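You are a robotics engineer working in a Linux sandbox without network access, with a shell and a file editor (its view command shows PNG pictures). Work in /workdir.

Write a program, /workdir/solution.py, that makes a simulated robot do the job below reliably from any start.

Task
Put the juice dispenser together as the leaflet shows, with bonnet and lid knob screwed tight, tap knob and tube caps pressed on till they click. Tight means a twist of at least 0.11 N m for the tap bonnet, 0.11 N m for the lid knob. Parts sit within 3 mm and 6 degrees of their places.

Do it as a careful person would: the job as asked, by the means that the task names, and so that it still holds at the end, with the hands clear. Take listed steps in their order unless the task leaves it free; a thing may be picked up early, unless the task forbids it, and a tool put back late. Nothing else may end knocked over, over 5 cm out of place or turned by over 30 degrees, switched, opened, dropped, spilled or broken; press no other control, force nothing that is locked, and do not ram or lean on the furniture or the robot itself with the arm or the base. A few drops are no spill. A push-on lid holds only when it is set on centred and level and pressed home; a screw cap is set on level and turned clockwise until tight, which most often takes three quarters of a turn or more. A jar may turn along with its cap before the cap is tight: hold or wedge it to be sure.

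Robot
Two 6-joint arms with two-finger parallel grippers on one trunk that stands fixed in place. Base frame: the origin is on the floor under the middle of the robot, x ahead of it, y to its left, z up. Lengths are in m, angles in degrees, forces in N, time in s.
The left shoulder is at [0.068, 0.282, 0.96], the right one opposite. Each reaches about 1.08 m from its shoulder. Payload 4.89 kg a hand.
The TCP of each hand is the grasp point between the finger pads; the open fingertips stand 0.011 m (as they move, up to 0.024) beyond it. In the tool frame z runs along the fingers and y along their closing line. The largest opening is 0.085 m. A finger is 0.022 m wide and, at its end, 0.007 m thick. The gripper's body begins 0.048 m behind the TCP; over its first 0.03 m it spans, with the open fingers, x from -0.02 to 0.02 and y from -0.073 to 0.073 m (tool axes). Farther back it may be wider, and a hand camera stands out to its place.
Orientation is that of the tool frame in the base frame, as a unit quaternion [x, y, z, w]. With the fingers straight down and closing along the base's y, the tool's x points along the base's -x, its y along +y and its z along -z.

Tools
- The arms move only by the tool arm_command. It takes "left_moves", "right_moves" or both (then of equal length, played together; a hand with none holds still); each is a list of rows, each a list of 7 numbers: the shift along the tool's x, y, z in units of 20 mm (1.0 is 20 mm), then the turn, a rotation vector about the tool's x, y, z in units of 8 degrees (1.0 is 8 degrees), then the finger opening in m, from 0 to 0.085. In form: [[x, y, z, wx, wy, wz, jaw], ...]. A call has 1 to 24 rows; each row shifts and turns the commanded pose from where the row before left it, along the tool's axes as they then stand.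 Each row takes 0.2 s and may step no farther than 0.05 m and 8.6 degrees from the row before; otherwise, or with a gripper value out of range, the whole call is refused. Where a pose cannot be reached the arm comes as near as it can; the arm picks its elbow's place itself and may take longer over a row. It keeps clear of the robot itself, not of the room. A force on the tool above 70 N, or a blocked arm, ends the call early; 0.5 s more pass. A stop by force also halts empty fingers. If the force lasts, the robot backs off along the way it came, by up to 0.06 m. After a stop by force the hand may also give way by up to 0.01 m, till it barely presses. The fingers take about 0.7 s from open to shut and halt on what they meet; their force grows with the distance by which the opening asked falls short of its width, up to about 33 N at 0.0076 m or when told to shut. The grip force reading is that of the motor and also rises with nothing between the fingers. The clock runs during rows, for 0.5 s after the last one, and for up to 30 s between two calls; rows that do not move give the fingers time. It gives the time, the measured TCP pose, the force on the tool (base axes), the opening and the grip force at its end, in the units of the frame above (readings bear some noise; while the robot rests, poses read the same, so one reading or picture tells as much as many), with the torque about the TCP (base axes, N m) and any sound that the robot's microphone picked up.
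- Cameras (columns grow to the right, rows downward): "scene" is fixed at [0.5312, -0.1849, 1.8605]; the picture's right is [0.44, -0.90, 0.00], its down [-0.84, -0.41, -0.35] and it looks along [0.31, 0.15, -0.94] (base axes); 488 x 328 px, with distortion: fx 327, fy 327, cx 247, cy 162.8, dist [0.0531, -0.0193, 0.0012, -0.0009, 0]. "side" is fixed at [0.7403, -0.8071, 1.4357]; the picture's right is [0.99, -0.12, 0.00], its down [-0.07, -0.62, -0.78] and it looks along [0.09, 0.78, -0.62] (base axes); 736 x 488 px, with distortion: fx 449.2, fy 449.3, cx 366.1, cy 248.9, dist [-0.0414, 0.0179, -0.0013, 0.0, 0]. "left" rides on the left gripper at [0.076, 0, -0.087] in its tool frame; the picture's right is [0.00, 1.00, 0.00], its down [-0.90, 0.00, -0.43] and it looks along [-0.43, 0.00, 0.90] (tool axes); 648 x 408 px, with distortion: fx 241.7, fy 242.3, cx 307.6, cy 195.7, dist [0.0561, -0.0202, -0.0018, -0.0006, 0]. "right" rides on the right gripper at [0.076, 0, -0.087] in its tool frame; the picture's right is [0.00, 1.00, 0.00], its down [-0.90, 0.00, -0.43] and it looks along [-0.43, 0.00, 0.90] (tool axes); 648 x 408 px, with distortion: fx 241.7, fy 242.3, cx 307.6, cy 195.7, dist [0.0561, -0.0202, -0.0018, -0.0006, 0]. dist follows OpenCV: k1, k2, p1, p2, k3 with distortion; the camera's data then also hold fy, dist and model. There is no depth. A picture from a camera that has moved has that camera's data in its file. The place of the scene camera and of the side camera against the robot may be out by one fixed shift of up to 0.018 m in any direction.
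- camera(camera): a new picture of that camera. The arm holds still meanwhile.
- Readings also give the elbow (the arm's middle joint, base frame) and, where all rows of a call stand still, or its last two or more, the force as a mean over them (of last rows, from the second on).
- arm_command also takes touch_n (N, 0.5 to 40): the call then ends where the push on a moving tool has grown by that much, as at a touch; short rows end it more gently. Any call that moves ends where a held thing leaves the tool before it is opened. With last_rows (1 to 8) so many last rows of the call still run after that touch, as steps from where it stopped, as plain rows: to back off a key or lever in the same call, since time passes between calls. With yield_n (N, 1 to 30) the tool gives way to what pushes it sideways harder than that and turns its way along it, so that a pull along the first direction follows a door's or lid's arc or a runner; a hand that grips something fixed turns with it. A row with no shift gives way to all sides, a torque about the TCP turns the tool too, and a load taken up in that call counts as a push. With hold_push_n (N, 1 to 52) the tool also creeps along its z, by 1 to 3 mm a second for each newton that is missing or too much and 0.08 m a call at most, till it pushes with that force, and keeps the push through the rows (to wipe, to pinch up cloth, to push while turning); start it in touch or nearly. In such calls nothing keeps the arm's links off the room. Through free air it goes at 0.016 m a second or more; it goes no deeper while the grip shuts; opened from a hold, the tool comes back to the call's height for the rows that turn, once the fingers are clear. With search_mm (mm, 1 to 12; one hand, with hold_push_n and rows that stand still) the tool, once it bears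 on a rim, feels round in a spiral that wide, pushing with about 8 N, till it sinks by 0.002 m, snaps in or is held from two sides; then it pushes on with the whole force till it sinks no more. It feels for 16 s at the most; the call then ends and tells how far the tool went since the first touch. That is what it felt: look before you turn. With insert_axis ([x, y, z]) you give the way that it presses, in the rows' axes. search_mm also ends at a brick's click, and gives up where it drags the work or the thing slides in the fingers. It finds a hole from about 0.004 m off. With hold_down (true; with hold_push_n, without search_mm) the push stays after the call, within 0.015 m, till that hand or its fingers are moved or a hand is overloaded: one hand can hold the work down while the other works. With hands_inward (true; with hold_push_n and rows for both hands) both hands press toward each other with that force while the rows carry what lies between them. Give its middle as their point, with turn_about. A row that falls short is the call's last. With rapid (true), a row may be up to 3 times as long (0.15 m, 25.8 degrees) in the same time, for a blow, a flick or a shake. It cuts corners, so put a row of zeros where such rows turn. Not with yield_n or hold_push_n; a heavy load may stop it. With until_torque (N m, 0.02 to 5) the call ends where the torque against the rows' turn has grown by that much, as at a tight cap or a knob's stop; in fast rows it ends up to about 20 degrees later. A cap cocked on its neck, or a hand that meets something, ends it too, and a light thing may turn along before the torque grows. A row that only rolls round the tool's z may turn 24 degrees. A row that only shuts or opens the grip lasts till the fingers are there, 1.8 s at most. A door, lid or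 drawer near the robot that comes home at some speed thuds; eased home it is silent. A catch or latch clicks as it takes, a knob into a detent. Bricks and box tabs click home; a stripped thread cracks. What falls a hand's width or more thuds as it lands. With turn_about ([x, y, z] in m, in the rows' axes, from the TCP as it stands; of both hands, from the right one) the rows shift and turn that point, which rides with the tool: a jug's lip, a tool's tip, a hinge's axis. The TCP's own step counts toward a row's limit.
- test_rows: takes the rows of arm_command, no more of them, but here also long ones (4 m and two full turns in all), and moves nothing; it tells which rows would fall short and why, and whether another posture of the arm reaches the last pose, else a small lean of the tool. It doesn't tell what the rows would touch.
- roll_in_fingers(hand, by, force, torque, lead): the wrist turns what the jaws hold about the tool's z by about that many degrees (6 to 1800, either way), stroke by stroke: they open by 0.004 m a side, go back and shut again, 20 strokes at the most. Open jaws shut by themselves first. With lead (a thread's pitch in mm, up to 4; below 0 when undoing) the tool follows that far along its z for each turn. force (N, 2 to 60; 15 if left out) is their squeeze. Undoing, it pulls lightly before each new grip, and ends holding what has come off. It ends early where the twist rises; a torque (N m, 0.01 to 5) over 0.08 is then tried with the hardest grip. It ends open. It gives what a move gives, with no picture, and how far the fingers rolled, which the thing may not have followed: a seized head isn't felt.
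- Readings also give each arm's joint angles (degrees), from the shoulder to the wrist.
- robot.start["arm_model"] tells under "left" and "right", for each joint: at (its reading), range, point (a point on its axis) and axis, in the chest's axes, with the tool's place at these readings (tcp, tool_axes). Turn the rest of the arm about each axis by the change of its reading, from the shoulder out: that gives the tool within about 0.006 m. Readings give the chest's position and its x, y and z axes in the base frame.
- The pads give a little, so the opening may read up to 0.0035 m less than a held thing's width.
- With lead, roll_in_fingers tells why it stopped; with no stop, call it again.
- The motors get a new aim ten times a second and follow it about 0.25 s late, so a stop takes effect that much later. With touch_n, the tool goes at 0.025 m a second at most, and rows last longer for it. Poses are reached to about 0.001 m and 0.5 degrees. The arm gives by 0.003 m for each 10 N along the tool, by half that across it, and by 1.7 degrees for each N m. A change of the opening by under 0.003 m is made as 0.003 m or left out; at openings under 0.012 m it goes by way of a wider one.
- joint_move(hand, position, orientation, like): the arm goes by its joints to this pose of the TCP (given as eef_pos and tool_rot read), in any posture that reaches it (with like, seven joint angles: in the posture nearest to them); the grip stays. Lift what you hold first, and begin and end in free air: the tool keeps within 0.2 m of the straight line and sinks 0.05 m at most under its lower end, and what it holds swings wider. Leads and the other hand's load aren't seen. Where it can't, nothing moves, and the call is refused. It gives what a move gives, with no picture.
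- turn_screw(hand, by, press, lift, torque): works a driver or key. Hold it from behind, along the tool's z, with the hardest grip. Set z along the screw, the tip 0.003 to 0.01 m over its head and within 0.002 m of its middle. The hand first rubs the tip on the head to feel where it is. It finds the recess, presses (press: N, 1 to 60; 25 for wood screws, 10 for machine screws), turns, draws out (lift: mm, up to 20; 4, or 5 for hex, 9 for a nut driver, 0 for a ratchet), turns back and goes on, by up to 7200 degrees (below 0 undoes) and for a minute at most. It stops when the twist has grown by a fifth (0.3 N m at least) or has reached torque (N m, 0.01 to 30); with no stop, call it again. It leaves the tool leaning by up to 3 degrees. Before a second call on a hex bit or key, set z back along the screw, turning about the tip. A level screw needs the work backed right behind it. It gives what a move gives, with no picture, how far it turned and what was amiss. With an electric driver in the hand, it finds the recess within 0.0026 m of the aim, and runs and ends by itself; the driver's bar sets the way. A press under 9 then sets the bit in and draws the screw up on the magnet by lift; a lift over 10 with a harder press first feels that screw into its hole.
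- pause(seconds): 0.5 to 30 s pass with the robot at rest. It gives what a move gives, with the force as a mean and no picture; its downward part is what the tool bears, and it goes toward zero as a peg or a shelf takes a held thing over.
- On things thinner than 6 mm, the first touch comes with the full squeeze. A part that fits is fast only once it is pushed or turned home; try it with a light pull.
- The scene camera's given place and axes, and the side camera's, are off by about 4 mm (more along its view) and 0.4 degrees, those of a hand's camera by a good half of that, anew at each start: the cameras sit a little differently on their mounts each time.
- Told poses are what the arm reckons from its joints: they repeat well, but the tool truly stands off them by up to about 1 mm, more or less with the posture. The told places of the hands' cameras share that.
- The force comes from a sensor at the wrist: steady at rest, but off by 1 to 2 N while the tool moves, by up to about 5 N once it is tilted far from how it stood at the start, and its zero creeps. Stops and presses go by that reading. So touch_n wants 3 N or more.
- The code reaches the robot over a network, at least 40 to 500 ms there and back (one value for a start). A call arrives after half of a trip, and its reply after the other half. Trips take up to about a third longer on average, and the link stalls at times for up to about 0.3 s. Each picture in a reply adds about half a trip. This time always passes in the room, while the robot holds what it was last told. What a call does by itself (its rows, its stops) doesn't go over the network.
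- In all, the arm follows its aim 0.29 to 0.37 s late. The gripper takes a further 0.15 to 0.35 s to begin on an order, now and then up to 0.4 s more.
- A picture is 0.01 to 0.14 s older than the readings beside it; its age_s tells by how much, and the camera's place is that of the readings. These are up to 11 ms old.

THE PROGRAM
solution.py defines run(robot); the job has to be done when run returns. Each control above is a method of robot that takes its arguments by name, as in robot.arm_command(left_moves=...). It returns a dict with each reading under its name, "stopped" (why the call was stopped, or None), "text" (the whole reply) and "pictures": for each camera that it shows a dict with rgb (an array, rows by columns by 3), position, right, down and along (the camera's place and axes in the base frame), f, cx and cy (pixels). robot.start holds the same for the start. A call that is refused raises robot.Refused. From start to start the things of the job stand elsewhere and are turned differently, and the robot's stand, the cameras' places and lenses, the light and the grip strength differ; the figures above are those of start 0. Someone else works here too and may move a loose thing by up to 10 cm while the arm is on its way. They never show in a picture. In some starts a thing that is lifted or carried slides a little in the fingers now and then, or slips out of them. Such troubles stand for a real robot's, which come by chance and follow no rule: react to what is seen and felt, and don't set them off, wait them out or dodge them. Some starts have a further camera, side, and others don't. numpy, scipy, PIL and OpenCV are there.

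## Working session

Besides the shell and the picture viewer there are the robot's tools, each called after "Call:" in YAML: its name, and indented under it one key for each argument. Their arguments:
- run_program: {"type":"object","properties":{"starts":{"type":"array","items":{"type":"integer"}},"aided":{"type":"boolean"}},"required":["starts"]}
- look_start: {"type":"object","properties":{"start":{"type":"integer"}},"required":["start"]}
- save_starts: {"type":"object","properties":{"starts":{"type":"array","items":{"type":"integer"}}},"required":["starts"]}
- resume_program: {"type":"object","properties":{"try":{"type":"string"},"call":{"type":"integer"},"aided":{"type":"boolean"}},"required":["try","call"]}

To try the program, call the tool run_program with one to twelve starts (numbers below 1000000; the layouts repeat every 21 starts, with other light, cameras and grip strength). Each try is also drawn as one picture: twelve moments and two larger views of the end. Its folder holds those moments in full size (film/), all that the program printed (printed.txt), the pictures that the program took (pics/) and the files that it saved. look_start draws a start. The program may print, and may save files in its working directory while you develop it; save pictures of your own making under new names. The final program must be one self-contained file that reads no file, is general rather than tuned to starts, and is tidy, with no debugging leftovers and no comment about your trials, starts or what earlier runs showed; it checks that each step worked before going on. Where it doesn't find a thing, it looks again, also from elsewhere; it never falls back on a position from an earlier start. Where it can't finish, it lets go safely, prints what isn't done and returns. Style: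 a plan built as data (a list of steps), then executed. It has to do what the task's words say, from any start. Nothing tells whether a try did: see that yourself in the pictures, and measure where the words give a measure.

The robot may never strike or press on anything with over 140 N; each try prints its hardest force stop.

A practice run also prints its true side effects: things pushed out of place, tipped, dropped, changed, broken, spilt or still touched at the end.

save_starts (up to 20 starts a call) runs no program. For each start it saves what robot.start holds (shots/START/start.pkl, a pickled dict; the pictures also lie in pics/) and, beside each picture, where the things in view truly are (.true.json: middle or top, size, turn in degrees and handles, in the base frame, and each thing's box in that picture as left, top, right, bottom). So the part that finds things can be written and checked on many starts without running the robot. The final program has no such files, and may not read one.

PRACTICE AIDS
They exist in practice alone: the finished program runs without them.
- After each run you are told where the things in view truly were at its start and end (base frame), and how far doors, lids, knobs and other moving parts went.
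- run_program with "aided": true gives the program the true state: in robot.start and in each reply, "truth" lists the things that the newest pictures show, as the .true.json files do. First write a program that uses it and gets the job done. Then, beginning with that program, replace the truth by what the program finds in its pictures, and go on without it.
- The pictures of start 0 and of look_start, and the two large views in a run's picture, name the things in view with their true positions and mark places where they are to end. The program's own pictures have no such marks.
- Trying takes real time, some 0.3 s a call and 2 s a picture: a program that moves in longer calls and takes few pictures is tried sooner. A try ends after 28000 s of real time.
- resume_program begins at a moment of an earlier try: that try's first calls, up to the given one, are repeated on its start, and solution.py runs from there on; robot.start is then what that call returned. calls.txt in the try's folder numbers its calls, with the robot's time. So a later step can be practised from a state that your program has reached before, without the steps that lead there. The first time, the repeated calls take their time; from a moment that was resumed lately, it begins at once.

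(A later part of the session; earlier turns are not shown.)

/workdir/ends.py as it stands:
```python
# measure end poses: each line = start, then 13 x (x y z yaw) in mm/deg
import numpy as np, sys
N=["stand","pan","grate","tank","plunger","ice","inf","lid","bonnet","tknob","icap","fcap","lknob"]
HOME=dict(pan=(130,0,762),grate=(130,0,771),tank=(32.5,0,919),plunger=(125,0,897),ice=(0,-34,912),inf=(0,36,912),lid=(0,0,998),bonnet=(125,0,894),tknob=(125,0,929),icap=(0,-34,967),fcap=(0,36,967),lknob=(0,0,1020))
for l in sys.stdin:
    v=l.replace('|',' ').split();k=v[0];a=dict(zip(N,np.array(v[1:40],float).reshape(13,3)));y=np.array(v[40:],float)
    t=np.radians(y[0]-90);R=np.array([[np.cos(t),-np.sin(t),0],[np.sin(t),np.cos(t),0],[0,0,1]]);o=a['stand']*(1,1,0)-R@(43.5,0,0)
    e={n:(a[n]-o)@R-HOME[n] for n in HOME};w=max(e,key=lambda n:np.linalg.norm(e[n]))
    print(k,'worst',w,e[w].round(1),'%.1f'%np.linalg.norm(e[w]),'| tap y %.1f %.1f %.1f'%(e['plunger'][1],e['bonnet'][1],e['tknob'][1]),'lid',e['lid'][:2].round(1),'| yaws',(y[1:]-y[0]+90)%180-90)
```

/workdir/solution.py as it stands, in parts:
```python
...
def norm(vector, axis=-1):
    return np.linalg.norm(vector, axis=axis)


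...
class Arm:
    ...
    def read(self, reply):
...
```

Call:
run_program:
  starts: [189,190,191,192,193,194,195,196,208]

```text
start 189: the program ran to its end; ended at 1381 s after 677 calls; force stops 0; side effects: none; picture: runs/044_start189/film.png
truly, at the start (base frame, m): juice dispenser stand middle [0.852, -0.007, 0.803], turned -89.0 degrees; drip pan middle [0.733, -0.386, 0.75], turned 119.0 degrees; drip grate middle [0.941, -0.382, 0.756], turned -4.0 degrees; juice tank middle [0.83, 0.199, 0.807], turned 85.0 degrees; tap plunger middle [0.706, -0.208, 0.769], turned 74.0 degrees; ice tube middle [1.006, 0.322, 0.796], turned 8.0 degrees; fruit infuser middle [0.862, 0.47, 0.796], turned 44.0 degrees; tank lid middle [0.922, -0.235, 0.759], turned -65.0 degrees; tap bonnet middle [0.665, 0.24, 0.748], turned 170.0 degrees; tap knob middle [0.664, 0.038, 0.753], turned 99.0 degrees; ice tube cap middle [0.717, 0.328, 0.747], turned -77.0 degrees; fruit infuser cap middle [0.643, 0.301, 0.747], turned -76.0 degrees; lid knob middle [0.854, -0.417, 0.754], turned 80.0 degrees
truly, at the end (base frame, m): juice dispenser stand middle [0.751, 0.105, 0.803], turned -92.0 degrees; drip pan middle [0.665, 0.108, 0.762], turned 88.0 degrees; drip grate middle [0.665, 0.109, 0.771], turned 87.0 degrees; juice tank middle [0.762, 0.104, 0.919], turned -93.0 degrees; tap plunger middle [0.671, 0.108, 0.897], turned 98.0 degrees; ice tube middle [0.797, 0.137, 0.912], turned 91.0 degrees; fruit infuser middle [0.794, 0.066, 0.912], turned -67.0 degrees; tank lid middle [0.796, 0.103, 0.998], turned -54.0 degrees; tap bonnet middle [0.67, 0.108, 0.894], turned 178.0 degrees; tap knob middle [0.671, 0.108, 0.929], turned 107.0 degrees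; ice tube cap middle [0.797, 0.137, 0.967], turned -174.0 degrees; fruit infuser cap middle [0.794, 0.066, 0.967], turned -161.0 degrees; lid knob middle [0.796, 0.103, 1.02], turned 121.0 degrees
Trying to position the stand: the tank is not where it was
The dispenser is put together.

start 190: the program ran to its end; ended at 1581 s after 742 calls; force stops 0; side effects: none; picture: runs/044_start190/film.png
truly, at the start (base frame, m): juice dispenser stand middle [0.778, -0.258, 0.803], turned 78.0 degrees; drip pan middle [0.62, -0.418, 0.75], turned -22.0 degrees; drip grate middle [0.611, -0.685, 0.756], turned 36.0 degrees; juice tank middle [0.869, -0.073, 0.807], turned 67.0 degrees; tap plunger middle [0.714, -0.002, 0.769], turned -93.0 degrees; ice tube middle [0.832, 0.078, 0.796], turned 68.0 degrees; fruit infuser middle [0.691, -0.096, 0.796], turned 173.0 degrees; tank lid middle [0.761, -0.553, 0.759], turned -20.0 degrees; tap bonnet middle [0.674, 0.073, 0.748], turned -10.0 degrees; tap knob middle [0.701, 0.136, 0.753], turned 14.0 degrees; ice tube cap middle [0.961, 0.171, 0.747], turned -171.0 degrees; fruit infuser cap middle [0.756, 0.289, 0.747], turned 71.0 degrees; lid knob middle [0.628, -0.54, 0.754], turned -163.0 degrees
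truly, at the end (base frame, m): juice dispenser stand middle [0.778, -0.258, 0.803], turned 78.0 degrees; drip pan middle [0.864, -0.276, 0.762], turned 78.0 degrees; drip grate middle [0.863, -0.275, 0.771], turned -102.0 degrees; juice tank middle [0.769, -0.255, 0.919], turned 77.0 degrees; tap plunger middle [0.859, -0.276, 0.897], turned -107.0 degrees; ice tube middle [0.729, -0.282, 0.912], turned -41.0 degrees; fruit infuser middle [0.746, -0.213, 0.912], turned -128.0 degrees; tank lid middle [0.736, -0.248, 0.998], turned 9.0 degrees; tap bonnet middle [0.859, -0.276, 0.894], turned 94.0 degrees; tap knob middle [0.859, -0.276, 0.929], turned -17.0 degrees; ice tube cap middle [0.729, -0.282, 0.967], turned -129.0 degrees; fruit infuser cap middle [0.746, -0.213, 0.967], turned 105.0 degrees; lid knob middle [0.736, -0.248, 1.02], turned -133.0 degrees
Trying to place the grate: the grate slipped out of the fingers
Trying to place the infuser cap: the infuser cap slipped out of the fingers
The dispenser is put together.

start 191: the program ran to its end; ended at 1639 s after 785 calls; force stops 0; side effects: none; picture: runs/044_start191/film.png
truly, at the start (base frame, m): juice dispenser stand middle [0.774, 0.222, 0.803], turned -74.0 degrees; drip pan middle [0.671, 0.02, 0.75], turned 99.0 degrees; drip grate middle [0.787, -0.195, 0.756], turned -78.0 degrees; juice tank middle [0.79, 0.459, 0.807], turned -79.0 degrees; tap plunger middle [0.721, 0.34, 0.769], turned -38.0 degrees; ice tube middle [0.892, 0.61, 0.796], turned -1.0 degrees; fruit infuser middle [0.708, 0.632, 0.796], turned -134.0 degrees; tank lid middle [0.836, 0.014, 0.759], turned -61.0 degrees; tap bonnet middle [0.604, 0.668, 0.748], turned -150.0 degrees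; tap knob middle [0.611, 0.366, 0.753], turned -92.0 degrees; ice tube cap middle [0.607, 0.575, 0.747], turned -110.0 degrees; fruit infuser cap middle [0.876, 0.705, 0.747], turned 110.0 degrees; lid knob middle [0.9, -0.179, 0.754], turned -180.0 degrees
truly, at the end (base frame, m): juice dispenser stand middle [0.713, 0.171, 0.803], turned -72.0 degrees; drip pan middle [0.63, 0.144, 0.762], turned 109.0 degrees; drip grate middle [0.63, 0.144, 0.771], turned -71.0 degrees; juice tank middle [0.724, 0.174, 0.919], turned -73.0 degrees; tap plunger middle [0.636, 0.147, 0.897], turned -33.0 degrees; ice tube middle [0.746, 0.217, 0.912], turned -85.0 degrees; fruit infuser middle [0.766, 0.149, 0.912], turned 138.0 degrees; tank lid middle [0.755, 0.184, 0.998], turned -16.0 degrees; tap bonnet middle [0.636, 0.147, 0.894], turned 155.0 degrees; tap knob middle [0.636, 0.147, 0.929], turned -115.0 degrees; ice tube cap middle [0.746, 0.217, 0.967], turned 148.0 degrees; fruit infuser cap middle [0.766, 0.149, 0.967], turned 4.0 degrees; lid knob middle [0.755, 0.184, 1.02], turned -158.0 degrees
Trying to place the lid: the lid slipped out of the fingers
Trying to place the lid: the left arm met something on its way
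Trying to place the lid: the lid slipped out of the fingers
The dispenser is put together.

start 192: the program ran to its end; ended at 1213 s after 678 calls; force stops 0; side effects: none; picture: runs/044_start192/film.png
truly, at the start (base frame, m): juice dispenser stand middle [0.795, 0.14, 0.803], turned -73.0 degrees; drip pan middle [0.909, -0.278, 0.75], turned 129.0 degrees; drip grate middle [0.698, -0.102, 0.756], turned 109.0 degrees; juice tank middle [0.805, 0.352, 0.807], turned -80.0 degrees; tap plunger middle [0.622, 0.389, 0.769], turned -119.0 degrees; ice tube middle [0.723, 0.662, 0.796], turned 56.0 degrees; fruit infuser middle [1.011, 0.412, 0.796], turned 33.0 degrees; tank lid middle [0.868, -0.081, 0.759], turned -117.0 degrees; tap bonnet middle [0.588, 0.441, 0.748], turned 86.0 degrees; tap knob middle [0.673, 0.479, 0.753], turned 53.0 degrees; ice tube cap middle [0.821, 0.582, 0.747], turned 131.0 degrees; fruit infuser cap middle [0.564, 0.609, 0.747], turned 144.0 degrees; lid knob middle [0.766, -0.252, 0.754], turned -93.0 degrees
truly, at the end (base frame, m): juice dispenser stand middle [0.761, 0.103, 0.803], turned -76.0 degrees; drip pan middle [0.677, 0.082, 0.762], turned 104.0 degrees; drip grate middle [0.678, 0.083, 0.771], turned 103.0 degrees; juice tank middle [0.773, 0.105, 0.919], turned -77.0 degrees; tap plunger middle [0.683, 0.084, 0.897], turned -144.0 degrees; ice tube middle [0.797, 0.146, 0.912], turned -44.0 degrees; fruit infuser middle [0.813, 0.078, 0.912], turned -52.0 degrees; tank lid middle [0.805, 0.113, 0.998], turned -141.0 degrees; tap bonnet middle [0.683, 0.084, 0.894], turned 46.0 degrees; tap knob middle [0.683, 0.084, 0.929], turned 12.0 degrees; ice tube cap middle [0.797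, 0.146, 0.967], turned 42.0 degrees; fruit infuser cap middle [0.813, 0.078, 0.967], turned 28.0 degrees; lid knob middle [0.805, 0.113, 1.02], turned -60.0 degrees
Trying to position the stand: the stand is not where it was
The dispenser is put together.

start 193: the program ran to its end; ended at 1710 s after 764 calls; force stops 0; side effects: none; picture: runs/044_start193/film.png
truly, at the start (base frame, m): juice dispenser stand middle [0.951, 0.032, 0.803], turned 92.0 degrees; drip pan middle [0.671, 0.019, 0.75], turned 107.0 degrees; drip grate middle [0.76, -0.365, 0.756], turned -80.0 degrees; juice tank middle [0.953, 0.249, 0.807], turned 94.0 degrees; tap plunger middle [0.696, -0.217, 0.769], turned -168.0 degrees; ice tube middle [0.797, 0.321, 0.796], turned 166.0 degrees; fruit infuser middle [0.724, 0.369, 0.796], turned -58.0 degrees; tank lid middle [0.884, -0.203, 0.759], turned -86.0 degrees; tap bonnet middle [0.763, 0.051, 0.748], turned 65.0 degrees; tap knob middle [0.884, 0.461, 0.753], turned 116.0 degrees; ice tube cap middle [0.678, 0.522, 0.747], turned -18.0 degrees; fruit infuser cap middle [0.807, 0.405, 0.747], turned 176.0 degrees; lid knob middle [0.743, -0.12, 0.754], turned 179.0 degrees
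truly, at the end (base frame, m): juice dispenser stand middle [0.752, 0.155, 0.803], turned 93.0 degrees; drip pan middle [0.838, 0.159, 0.762], turned 93.0 degrees; drip grate middle [0.838, 0.16, 0.771], turned 93.0 degrees; juice tank middle [0.741, 0.155, 0.919], turned 92.0 degrees; tap plunger middle [0.834, 0.158, 0.897], turned -136.0 degrees; ice tube middle [0.71, 0.12, 0.912], turned 88.0 degrees; fruit infuser middle [0.707, 0.189, 0.912], turned -147.0 degrees; tank lid middle [0.709, 0.154, 0.998], turned -56.0 degrees; tap bonnet middle [0.834, 0.159, 0.894], turned -70.0 degrees; tap knob middle [0.834, 0.158, 0.929], turned 86.0 degrees; ice tube cap middle [0.71, 0.12, 0.967], turned -126.0 degrees; fruit infuser cap middle [0.707, 0.189, 0.967], turned 86.0 degrees; lid knob middle [0.709, 0.154, 1.02], turned -166.0 degrees
Trying to place the pan: the pan does not sit in its place
The dispenser is put together.

start 194: the program ran to its end; ended at 1352 s after 696 calls; force stops 0; side effects: none; picture: runs/044_start194/film.png
truly, at the start (base frame, m): juice dispenser stand middle [0.787, 0.143, 0.803], turned -91.0 degrees; drip pan middle [0.659, -0.105, 0.75], turned -150.0 degrees; drip grate middle [0.764, -0.227, 0.756], turned -164.0 degrees; juice tank middle [0.772, 0.346, 0.807], turned -93.0 degrees; tap plunger middle [0.624, 0.041, 0.769], turned -25.0 degrees; ice tube middle [0.923, 0.5, 0.796], turned -125.0 degrees; fruit infuser middle [0.666, 0.492, 0.796], turned -172.0 degrees; tank lid middle [0.83, -0.062, 0.759], turned -91.0 degrees; tap bonnet middle [0.616, 0.357, 0.748], turned -5.0 degrees; tap knob middle [0.96, 0.416, 0.753], turned 130.0 degrees; ice tube cap middle [0.603, 0.562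, 0.747], turned -147.0 degrees; fruit infuser cap middle [0.848, 0.614, 0.747], turned -94.0 degrees; lid knob middle [0.744, -0.309, 0.754], turned -22.0 degrees
truly, at the end (base frame, m): juice dispenser stand middle [0.746, 0.14, 0.803], turned -90.0 degrees; drip pan middle [0.659, 0.139, 0.762], turned -90.0 degrees; drip grate middle [0.659, 0.14, 0.771], turned -91.0 degrees; juice tank middle [0.757, 0.139, 0.919], turned -91.0 degrees; tap plunger middle [0.665, 0.14, 0.897], turned -28.0 degrees; ice tube middle [0.79, 0.172, 0.912], turned 127.0 degrees; fruit infuser middle [0.789, 0.102, 0.912], turned 79.0 degrees; tank lid middle [0.79, 0.139, 0.998], turned -78.0 degrees; tap bonnet middle [0.665, 0.14, 0.894], turned -42.0 degrees; tap knob middle [0.665, 0.14, 0.929], turned 128.0 degrees; ice tube cap middle [0.79, 0.172, 0.967], turned 90.0 degrees; fruit infuser cap middle [0.789, 0.102, 0.967], turned 168.0 degrees; lid knob middle [0.79, 0.139, 1.02], turned 17.0 degrees
Trying to place the lid knob: the fingers did not get hold of the lid knob
The dispenser is put together.

start 195: the program ran to its end; ended at 1748 s after 912 calls; force stops 0; side effects: none; picture: runs/044_start195/film.png
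truly, at the start (base frame, m): juice dispenser stand middle [0.8, -0.079, 0.803], turned -96.0 degrees; drip pan middle [0.657, -0.236, 0.75], turned 86.0 degrees; drip grate middle [0.652, -0.396, 0.756], turned -148.0 degrees; juice tank middle [0.865, 0.124, 0.807], turned -94.0 degrees; tap plunger middle [1.013, 0.002, 0.769], turned -140.0 degrees; ice tube middle [1.002, -0.127, 0.796], turned -6.0 degrees; fruit infuser middle [0.803, 0.429, 0.796], turned -144.0 degrees; tank lid middle [0.835, -0.274, 0.759], turned -101.0 degrees; tap bonnet middle [0.722, 0.259, 0.748], turned -91.0 degrees; tap knob middle [0.732, 0.313, 0.753], turned -8.0 degrees; ice tube cap middle [0.937, 0.249, 0.747], turned 38.0 degrees; fruit infuser cap middle [0.705, 0.082, 0.747], turned -158.0 degrees; lid knob middle [0.783, -0.416, 0.754], turned -47.0 degrees
truly, at the end (base frame, m): juice dispenser stand middle [0.76, -0.109, 0.803], turned -95.0 degrees; drip pan middle [0.674, -0.102, 0.762], turned 85.0 degrees; drip grate middle [0.673, -0.102, 0.771], turned -95.0 degrees; juice tank middle [0.772, -0.111, 0.919], turned -95.0 degrees; tap plunger middle [0.68, -0.103, 0.897], turned -162.0 degrees; ice tube middle [0.807, -0.081, 0.912], turned 138.0 degrees; fruit infuser middle [0.801, -0.15, 0.912], turned -99.0 degrees; tank lid middle [0.804, -0.115, 0.998], turned -87.0 degrees; tap bonnet middle [0.68, -0.103, 0.894], turned -169.0 degrees; tap knob middle [0.68, -0.103, 0.929], turned -50.0 degrees; ice tube cap middle [0.807, -0.081, 0.967], turned 83.0 degrees; fruit infuser cap middle [0.801, -0.15, 0.967], turned 169.0 degrees; lid knob middle [0.804, -0.115, 1.02], turned -30.0 degrees
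Trying to place the grate: the grate is not where it was
Trying to place the plunger: the plunger slid in the fingers
Trying to place the ice tube: the ice tube slipped out of the fingers
The dispenser is put together.

start 196: the program ran to its end; ended at 1346 s after 689 calls; force stops 0; side effects: none; picture: runs/044_start196/film.png
truly, at the start (base frame, m): juice dispenser stand middle [0.814, -0.083, 0.803], turned -105.0 degrees; drip pan middle [0.65, -0.261, 0.75], turned -79.0 degrees; drip grate middle [0.727, -0.457, 0.756], turned -9.0 degrees; juice tank middle [0.822, 0.123, 0.807], turned -100.0 degrees; tap plunger middle [0.804, 0.33, 0.769], turned 109.0 degrees; ice tube middle [0.945, 0.289, 0.796], turned 76.0 degrees; fruit infuser middle [0.994, 0.135, 0.796], turned -147.0 degrees; tank lid middle [0.827, -0.318, 0.759], turned -165.0 degrees; tap bonnet middle [0.678, 0.201, 0.748], turned -156.0 degrees; tap knob middle [0.645, -0.077, 0.753], turned 82.0 degrees; ice tube cap middle [0.646, 0.12, 0.747], turned -60.0 degrees; fruit infuser cap middle [0.768, 0.262, 0.747], turned 149.0 degrees; lid knob middle [0.565, -0.311, 0.754], turned 89.0 degrees; juice dispenser leaflet middle [1.042, -0.477, 0.873], turned -98.0 degrees
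truly, at the end (base frame, m): juice dispenser stand middle [0.744, -0.085, 0.803], turned -105.0 degrees; drip pan middle [0.66, -0.063, 0.762], turned -105.0 degrees; drip grate middle [0.66, -0.063, 0.771], turned 75.0 degrees; juice tank middle [0.755, -0.089, 0.919], turned -106.0 degrees; tap plunger middle [0.666, -0.064, 0.897], turned 73.0 degrees; ice tube middle [0.796, -0.065, 0.912], turned 99.0 degrees; fruit infuser middle [0.777, -0.132, 0.912], turned -109.0 degrees; tank lid middle [0.786, -0.098, 0.998], turned -139.0 degrees; tap bonnet middle [0.666, -0.063, 0.894], turned 180.0 degrees; tap knob middle [0.666, -0.064, 0.929], turned 105.0 degrees; ice tube cap middle [0.796, -0.065, 0.967], turned -23.0 degrees; fruit infuser cap middle [0.777, -0.132, 0.967], turned 173.0 degrees; lid knob middle [0.786, -0.098, 1.02], turned 114.0 degrees
Trying to place the infuser cap: the infuser cap is not where it was
The dispenser is put together.

start 208: the program ran to its end; ended at 1228 s after 627 calls; force stops 0; side effects: none; picture: runs/044_start208/film.png
truly, at the start (base frame, m): juice dispenser stand middle [0.804, -0.085, 0.803], turned -95.0 degrees; drip pan middle [0.655, -0.252, 0.75], turned 5.0 degrees; drip grate middle [0.727, -0.397, 0.756], turned -46.0 degrees; juice tank middle [0.867, 0.155, 0.807], turned -75.0 degrees; tap plunger middle [0.645, 0.063, 0.769], turned 100.0 degrees; ice tube middle [0.662, 0.176, 0.796], turned -94.0 degrees; fruit infuser middle [0.913, 0.442, 0.796], turned 40.0 degrees; tank lid middle [0.892, -0.321, 0.759], turned -82.0 degrees; tap bonnet middle [0.628, 0.315, 0.748], turned -172.0 degrees; tap knob middle [0.715, 0.374, 0.753], turned -49.0 degrees; ice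 tube cap middle [0.785, 0.346, 0.747], turned 169.0 degrees; fruit infuser cap middle [0.952, 0.306, 0.747], turned 130.0 degrees; lid knob middle [0.63, -0.164, 0.754], turned 101.0 degrees
truly, at the end (base frame, m): juice dispenser stand middle [0.747, -0.088, 0.803], turned -95.0 degrees; drip pan middle [0.66, -0.081, 0.762], turned 85.0 degrees; drip grate middle [0.66, -0.081, 0.771], turned -95.0 degrees; juice tank middle [0.759, -0.09, 0.919], turned -95.0 degrees; tap plunger middle [0.667, -0.08, 0.897], turned 95.0 degrees; ice tube middle [0.795, -0.059, 0.912], turned -39.0 degrees; fruit infuser middle [0.788, -0.128, 0.912], turned 77.0 degrees; tank lid middle [0.792, -0.093, 0.998], turned -70.0 degrees; tap bonnet middle [0.667, -0.081, 0.894], turned 160.0 degrees; tap knob middle [0.667, -0.08, 0.929], turned -99.0 degrees; ice tube cap middle [0.795, -0.059, 0.967], turned 89.0 degrees; fruit infuser cap middle [0.788, -0.128, 0.967], turned 166.0 degrees; lid knob middle [0.792, -0.093, 1.02], turned 81.0 degrees
The dispenser is put together.
```

```bash
cd /workdir && cp solution.py solution_043.py
cat > v/ends_043.txt <<'E'
176 734 164 803 651 143 762 651 143 771 746 166 919 656 144 897 768 207 912 786 139 912 778 173 998 656 143 894 656 144 929 768 207 967 786 139 967 778 173 1020 | -75 104 104 -76
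177 759 -104 803 674 -84 762 674 -84 771 770 -107 919 680 -84 897 810 -81 912 793 -149 912 802 -114 998 680 -84 894 680 -84 929 810 -81 967 793 -149 967 802 -114 1020 | -103 77 -103 -104
178 757 -110 803 670 -111 762 670 -111 771 769 -109 919 676 -109 897 801 -75 912 801 -145 912 802 -109 998 676 -109 894 676 -109 929 801 -75 967 801 -145 967 802 -109 1020 | -90 90 -90 -90
179 731 72 803 645 71 762 644 71 771 743 71 919 650 69 897 774 105 912 775 35 912 775 71 998 650 69 894 650 69 929 774 105 967 775 35 967 775 71 1020 | -89 -88 -88 -89
180 761 115 803 676 99 762 676 99 771 772 116 919 681 100 897 798 154 912 810 86 912 804 120 998 681 99 894 681 100 929 798 154 967 810 86 967 804 120 1020 | -79 -79 101 -80
181 770 127 803 855 136 762 856 136 771 759 126 919 851 134 897 729 89 912 723 158 912 726 122 998 851 134 894 851 134 929 729 89 967 723 158 967 726 122 1020 | 96 -84 -84 95
182 771 139 803 858 140 762 858 141 771 760 140 919 853 139 897 728 105 912 728 176 912 728 141 998 853 140 894 853 139 929 728 105 967 728 176 967 728 141 1020 | 91 -89 91 90
183 758 140 803 674 157 762 674 158 771 769 138 919 679 159 897 808 164 912 793 95 912 800 130 998 679 159 894 679 159 929 808 164 967 793 95 967 800 130 1020 | -102 78 -102 -103
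184 770 -136 803 686 -118 762 686 -118 771 782 -139 919 692 -119 897 821 -112 912 806 -182 912 815 -146 998 692 -119 894 692 -119 929 821 -112 967 806 -182 967 815 -146 1020 | -103 78 78 -102
185 752 -158 803 665 -147 762 665 -147 771 764 -159 919 672 -146 897 800 -130 912 791 -199 912 796 -164 998 672 -147 894 672 -146 929 800 -130 967 791 -199 967 796 -164 1020 | -97 -97 -97 -98
186 746 -82 803 659 -86 762 659 -86 771 757 -82 919 665 -85 897 789 -46 912 791 -116 912 791 -80 998 665 -85 894 665 -85 929 789 -46 967 791 -116 967 791 -80 1020 | -87 93 93 -88
188 762 -117 803 676 -110 762 675 -110 771 774 -119 919 682 -112 897 809 -87 912 804 -157 912 807 -122 998 682 -112 894 682 -112 929 809 -87 967 804 -157 967 807 -122 1020 | -95 -95 -95 -95
189 751 105 803 665 108 762 665 109 771 762 104 919 671 108 897 797 137 912 794 66 912 796 103 998 670 108 894 671 108 929 797 137 967 794 66 967 796 103 1020 | -92 88 87 -93
190 778 -258 803 864 -276 762 863 -275 771 769 -255 919 859 -276 897 729 -282 912 746 -213 912 736 -248 998 859 -276 894 859 -276 929 729 -282 967 746 -213 967 736 -248 1020 | 78 78 -102 77
191 713 171 803 630 144 762 630 144 771 724 174 919 636 147 897 746 217 912 766 149 912 755 184 998 636 147 894 636 147 929 746 217 967 766 149 967 755 184 1020 | -72 109 -71 -73
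192 761 103 803 677 82 762 678 83 771 773 105 919 683 84 897 797 146 912 813 78 912 805 113 998 683 84 894 683 84 929 797 146 967 813 78 967 805 113 1020 | -76 104 103 -77
193 752 155 803 838 159 762 838 160 771 741 155 919 834 158 897 710 120 912 707 189 912 709 154 998 834 159 894 834 158 929 710 120 967 707 189 967 709 154 1020 | 93 93 93 92
194 746 140 803 659 139 762 659 140 771 757 139 919 665 140 897 790 172 912 789 102 912 790 139 998 665 140 894 665 140 929 790 172 967 789 102 967 790 139 1020 | -90 -90 -91 -91
195 760 -109 803 674 -102 762 673 -102 771 772 -111 919 680 -103 897 807 -81 912 801 -150 912 804 -115 998 680 -103 894 680 -103 929 807 -81 967 801 -150 967 804 -115 1020 | -95 85 -95 -95
196 744 -85 803 660 -63 762 660 -63 771 755 -89 919 666 -64 897 796 -65 912 777 -132 912 786 -98 998 666 -63 894 666 -64 929 796 -65 967 777 -132 967 786 -98 1020 | -105 -105 75 -106
208 747 -88 803 660 -81 762 660 -81 771 759 -90 919 667 -80 897 795 -59 912 788 -128 912 792 -93 998 667 -81 894 667 -80 929 795 -59 967 788 -128 967 792 -93 1020 | -95 85 -95 -95
E
python3 - <<'E'
s=open('ends.py').read()
s=s[:s.index("    print(k,")]+'''    ax=(e['ice']+e['inf'])/2
    print(k,'worst',w,'%.1f'%np.linalg.norm(e[w]),'| tap y %.1f'%e['plunger'][1],'| tank axis',ax[:2].round(1),'lid on tank',(e['lid']-ax)[:2].round(1),'lid',e['lid'][:2].round(1),'| yaws',(y[1:]-y[0]+90)%180-90)
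'''
open('ends.py','w').write(s)
E
python3 ends.py < v/ends_043.txt; ls runs/*/snap.pkl | cut -d/ -f2 | tr '\n' ' '; grep -n "def camera_mount" -A8 src/*.py | head -14; grep -n "class View" -A22 src/c_vision.py
```

```text
176 worst lid 3.0 | tap y -0.9 | tank axis [-0.4  1.4] lid on tank [-1.   1.3] lid [-1.3  2.7] | yaws [-1. -1. -1.]
177 worst plunger 1.7 | tap y -1.7 | tank axis [-0.4  0.2] lid on tank [-0.3 -0.1] lid [-0.6  0.1] | yaws [ 0.  0. -1.]
178 worst lid 1.8 | tap y -1.0 | tank axis [-0.5 -1. ] lid on tank [-1.  0.] lid [-1.5 -1. ] | yaws [0. 0. 0.]
179 worst lid 1.8 | tap y 1.6 | tank axis [0.  1.8] lid on tank [-0.5  0. ] lid [-0.5  1.8] | yaws [1. 1. 0.]
180 worst lid 3.3 | tap y -0.5 | tank axis [0.3 2.3] lid on tank [0. 1.] lid [0.3 3.3] | yaws [ 0.  0. -1.]
181 worst plunger 1.5 | tap y -1.5 | tank axis [-0.6  0.1] lid on tank [-0.2 -0.5] lid [-0.8 -0.4] | yaws [ 0.  0. -1.]
182 worst lid 2.8 | tap y -1.4 | tank axis [0.5 1.3] lid on tank [0.  1.5] lid [0.5 2.8] | yaws [ 0.  0. -1.]
183 worst plunger 2.2 | tap y -2.2 | tank axis [-0.3  0.4] lid on tank [0.6 0.6] lid [0.3 1. ] | yaws [ 0.  0. -1.]
184 worst lid 2.6 | tap y 1.0 | tank axis [-1.4 -0.1] lid on tank [-1.2 -0.3] lid [-2.6 -0.4] | yaws [1. 1. 1.]
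185 worst plunger 2.3 | tap y -2.2 | tank axis [-0.5  0.2] lid on tank [-0.4  0.4] lid [-0.9  0.6] | yaws [ 0.  0. -1.]
186 worst lid 1.6 | tap y -1.2 | tank axis [-0.5  0.3] lid on tank [-1.1  0.1] lid [-1.5  0.4] | yaws [ 0.  0. -1.]
188 worst plunger 2.4 | tap y 2.0 | tank axis [-1.3  0.1] lid on tank [-0.5  1. ] lid [-1.8  1.1] | yaws [0. 0. 0.]
189 worst inf 1.7 | tap y -0.2 | tank axis [-1.1  0.9] lid on tank [-0.4 -0.5] lid [-1.5  0.4] | yaws [ 0. -1. -1.]
190 worst inf 3.2 | tap y -0.8 | tank axis [1.7 0.9] lid on tank [-1.4  0.2] lid [0.3 1. ] | yaws [ 0.  0. -1.]
191 worst ice 2.1 | tap y -1.0 | tank axis [-1.1  0.9] lid on tank [ 0.6 -0.3] lid [-0.5  0.6] | yaws [ 1.  1. -1.]
192 worst ice 2.1 | tap y -0.4 | tank axis [-1.4  0.9] lid on tank [-0.2  0. ] lid [-1.6  0.9] | yaws [ 0. -1. -1.]
193 worst plunger 1.4 | tap y -1.3 | tank axis [0.  0.8] lid on tank [0.5 0.5] lid [0.5 1.3] | yaws [ 0.  0. -1.]
194 worst ice 2.1 | tap y -0.0 | tank axis [0. 2.] lid on tank [-0.5 -1. ] lid [-0.5  1. ] | yaws [ 0. -1. -1.]
195 worst lid 2.3 | tap y 1.0 | tank axis [-0.9  1.6] lid on tank [0.  0.5] lid [-0.9  2.1] | yaws [0. 0. 0.]
196 worst ice 2.0 | tap y -0.1 | tank axis [-1.  1.] lid on tank [0.6 0.6] lid [-0.4  1.7] | yaws [ 0.  0. -1.]
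208 worst lid 2.1 | tap y -1.0 | tank axis [-1.3  0.6] lid on tank [-0.5  0.5] lid [-1.8  1.1] | yaws [0. 0. 0.]
024_start66 024_start67 025_start63 025_start64 025_start65 025_start68 025_start69 025_start70 025_start71 025_start72 025_start76 025_start78 025_start79 025_start80 026_start84 026_start85 026_start86 026_start87 026_start89 026_start90 026_start92 026_start94 027_start100 027_start101 027_start102 027_start103 027_start104 027_start105 027_start106 027_start95 027_start96 027_start97 027_start98 027_start99 028_start107 028_start108 028_start117 029_start109 029_start110 029_start111 029_start112 029_start113 029_start114 029_start115 029_start116 030_start118 030_start119 030_start120 030_start121 030_start122 030_start123 030_start130 030_start132 032_start120 032_start130 032_start133 032_start134 032_start135 032_start136 032_start137 032_start138 032_start139 032_start140 032_start141 032_start142 036_start15 036_start16 036_start20 036_start36 036_start37 036_start41 037_start15 037_start20 037_start37 040_start10 040_start3 040_start4 040_start5 040_start6 040_start7 040_start8 040_start9 041_start11 041_start13 041_start3 041_start5 041_start6 041_start9 042_start11 042_start3 042_start5 042_start6 042_start9 src/c_vision.py:219:def camera_mount(pictures, tool):
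src/c_vision.py-220-    """How a hand's camera sits off its told place, judged by where the open hand shows in its pictures.
src/c_vision.py-221-
src/c_vision.py-222-    `tool` is the hand's pose at the last of them.
src/c_vision.py-223-    """
src/c_vision.py-224-    view = View({**pictures[-1], "rgb": np.mean([picture["rgb"] for picture in pictures], 0)})
src/c_vision.py-225-    stretches = np.vstack([HAND_OUTLINE, HAND_OUTLINE * (1, -1, 1)]) * MM
src/c_vision.py-226-    outline = np.array([[*point, *(b - a) / norm(b - a)] for a, b in stretches for point in np.linspace(a, b, 8)])
src/c_vision.py-227-    sights = [(view, placed(view.pose.inv() @ tool, outline))]
21:class View:
22-    """A picture with its camera. A hand's picture comes with the hand's pose and opening, and with
23-    the correction of the camera's told place on it."""
24-
25-    def __init__(self, picture, tool=None, opening=OPEN, mount=Pose()):
26-        told = Pose(picture["position"], np.array([picture[k] for k in ("right", "down", "along")], float).T)
27-        self.pose, self.tool, self.opening = told @ mount, tool, opening
28-        self.focal = np.array([picture["f"], picture.get("fy", picture["f"])])
29-        self.centre = np.array([picture["cx"], picture["cy"]])
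30-        self.dist = np.array(picture.get("dist", np.zeros(5)), float)
31-        self.rgb = cv2.GaussianBlur(np.asarray(picture["rgb"], np.float32)[:, :, :3], (0, 0), 0.6)
32-        self.clear = np.zeros(self.rgb.shape[:2], np.uint8)
33-        self.clear[3:-3, 3:-3] = 1
34-        for sign in (-1, 1) if tool else ():
35-            cv2.fillPoly(self.clear, [self.project(tool @ (hand_shadow(opening) * (1, sign, 1))).astype(np.int32)], 0)
36-
37-    @cached_property
38-    def grain(self):
39-        grain = edge_grain(self.rgb, 0.05)
40-        return cv2.GaussianBlur(grain, (0, 0), 0.6) - 0.7 * cv2.GaussianBlur(grain, (0, 0), 2.5)
41-
42-    @cached_property
43-    def level(self):
```

```bash
cd /workdir && md5sum solution.py solution_043.py && ls src && wc -l src/* && cat build.sh
```

```text
3e21477cdf43c82e930c5bf77f4d301f  solution.py
3e21477cdf43c82e930c5bf77f4d301f  solution_043.py
a_core.py
b_shapes.py
c_vision.py
c_wfind.py
d_motion.py
e_grasps.py
f_plan.py
g_eyes.py
h_job.py
x_dev.py
y_data.py
y_drop.py
y_exp.py
y_hand.py
y_lean.py
y_lid.py
y_ring.py
y_servo.py
y_slide.py
z_log.py
z_run.py
   180 src/a_core.py
   200 src/b_shapes.py
   285 src/c_vision.py
   197 src/c_wfind.py
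   281 src/d_motion.py
   114 src/e_grasps.py
   297 src/f_plan.py
   254 src/g_eyes.py
   388 src/h_job.py
    19 src/x_dev.py
    46 src/y_data.py
    15 src/y_drop.py
   113 src/y_exp.py
     9 src/y_hand.py
    12 src/y_lean.py
    38 src/y_lid.py
    19 src/y_ring.py
    18 src/y_servo.py
    21 src/y_slide.py
    98 src/z_log.py
    18 src/z_run.py
  2622 total
#!/bin/bash
# usage: build.sh [extra dev files...]
cd /workdir; cat src/[a-w]_*.py > solution.py; for f in "$@"; do cat src/$f.py >> solution.py; done; python3 -m py_compile solution.py
```

```bash
cd /workdir && cat ends.py && python3 ends.py < v/ends_043.txt | head -80
```

```text
# measure end poses: each line = start, then 13 x (x y z yaw) in mm/deg
import numpy as np, sys
N=["stand","pan","grate","tank","plunger","ice","inf","lid","bonnet","tknob","icap","fcap","lknob"]
HOME=dict(pan=(130,0,762),grate=(130,0,771),tank=(32.5,0,919),plunger=(125,0,897),ice=(0,-34,912),inf=(0,36,912),lid=(0,0,998),bonnet=(125,0,894),tknob=(125,0,929),icap=(0,-34,967),fcap=(0,36,967),lknob=(0,0,1020))
for l in sys.stdin:
    v=l.replace('|',' ').split();k=v[0];a=dict(zip(N,np.array(v[1:40],float).reshape(13,3)));y=np.array(v[40:],float)
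    t=np.radians(y[0]-90);R=np.array([[np.cos(t),-np.sin(t),0],[np.sin(t),np.cos(t),0],[0,0,1]]);o=a['stand']*(1,1,0)-R@(43.5,0,0)
    e={n:(a[n]-o)@R-HOME[n] for n in HOME};w=max(e,key=lambda n:np.linalg.norm(e[n]))
    ax=(e['ice']+e['inf'])/2
    print(k,'worst',w,'%.1f'%np.linalg.norm(e[w]),'| tap y %.1f'%e['plunger'][1],'| tank axis',ax[:2].round(1),'lid on tank',(e['lid']-ax)[:2].round(1),'lid',e['lid'][:2].round(1),'| yaws',(y[1:]-y[0]+90)%180-90)
176 worst lid 3.0 | tap y -0.9 | tank axis [-0.4  1.4] lid on tank [-1.   1.3] lid [-1.3  2.7] | yaws [-1. -1. -1.]
177 worst plunger 1.7 | tap y -1.7 | tank axis [-0.4  0.2] lid on tank [-0.3 -0.1] lid [-0.6  0.1] | yaws [ 0.  0. -1.]
178 worst lid 1.8 | tap y -1.0 | tank axis [-0.5 -1. ] lid on tank [-1.  0.] lid [-1.5 -1. ] | yaws [0. 0. 0.]
179 worst lid 1.8 | tap y 1.6 | tank axis [0.  1.8] lid on tank [-0.5  0. ] lid [-0.5  1.8] | yaws [1. 1. 0.]
180 worst lid 3.3 | tap y -0.5 | tank axis [0.3 2.3] lid on tank [0. 1.] lid [0.3 3.3] | yaws [ 0.  0. -1.]
181 worst plunger 1.5 | tap y -1.5 | tank axis [-0.6  0.1] lid on tank [-0.2 -0.5] lid [-0.8 -0.4] | yaws [ 0.  0. -1.]
182 worst lid 2.8 | tap y -1.4 | tank axis [0.5 1.3] lid on tank [0.  1.5] lid [0.5 2.8] | yaws [ 0.  0. -1.]
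183 worst plunger 2.2 | tap y -2.2 | tank axis [-0.3  0.4] lid on tank [0.6 0.6] lid [0.3 1. ] | yaws [ 0.  0. -1.]
184 worst lid 2.6 | tap y 1.0 | tank axis [-1.4 -0.1] lid on tank [-1.2 -0.3] lid [-2.6 -0.4] | yaws [1. 1. 1.]
185 worst plunger 2.3 | tap y -2.2 | tank axis [-0.5  0.2] lid on tank [-0.4  0.4] lid [-0.9  0.6] | yaws [ 0.  0. -1.]
186 worst lid 1.6 | tap y -1.2 | tank axis [-0.5  0.3] lid on tank [-1.1  0.1] lid [-1.5  0.4] | yaws [ 0.  0. -1.]
188 worst plunger 2.4 | tap y 2.0 | tank axis [-1.3  0.1] lid on tank [-0.5  1. ] lid [-1.8  1.1] | yaws [0. 0. 0.]
189 worst inf 1.7 | tap y -0.2 | tank axis [-1.1  0.9] lid on tank [-0.4 -0.5] lid [-1.5  0.4] | yaws [ 0. -1. -1.]
190 worst inf 3.2 | tap y -0.8 | tank axis [1.7 0.9] lid on tank [-1.4  0.2] lid [0.3 1. ] | yaws [ 0.  0. -1.]
191 worst ice 2.1 | tap y -1.0 | tank axis [-1.1  0.9] lid on tank [ 0.6 -0.3] lid [-0.5  0.6] | yaws [ 1.  1. -1.]
192 worst ice 2.1 | tap y -0.4 | tank axis [-1.4  0.9] lid on tank [-0.2  0. ] lid [-1.6  0.9] | yaws [ 0. -1. -1.]
193 worst plunger 1.4 | tap y -1.3 | tank axis [0.  0.8] lid on tank [0.5 0.5] lid [0.5 1.3] | yaws [ 0.  0. -1.]
194 worst ice 2.1 | tap y -0.0 | tank axis [0. 2.] lid on tank [-0.5 -1. ] lid [-0.5  1. ] | yaws [ 0. -1. -1.]
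195 worst lid 2.3 | tap y 1.0 | tank axis [-0.9  1.6] lid on tank [0.  0.5] lid [-0.9  2.1] | yaws [0. 0. 0.]
196 worst ice 2.0 | tap y -0.1 | tank axis [-1.  1.] lid on tank [0.6 0.6] lid [-0.4  1.7] | yaws [ 0.  0. -1.]
208 worst lid 2.1 | tap y -1.0 | tank axis [-1.3  0.6] lid on tank [-0.5  0.5] lid [-1.8  1.1] | yaws [0. 0. 0.]
```

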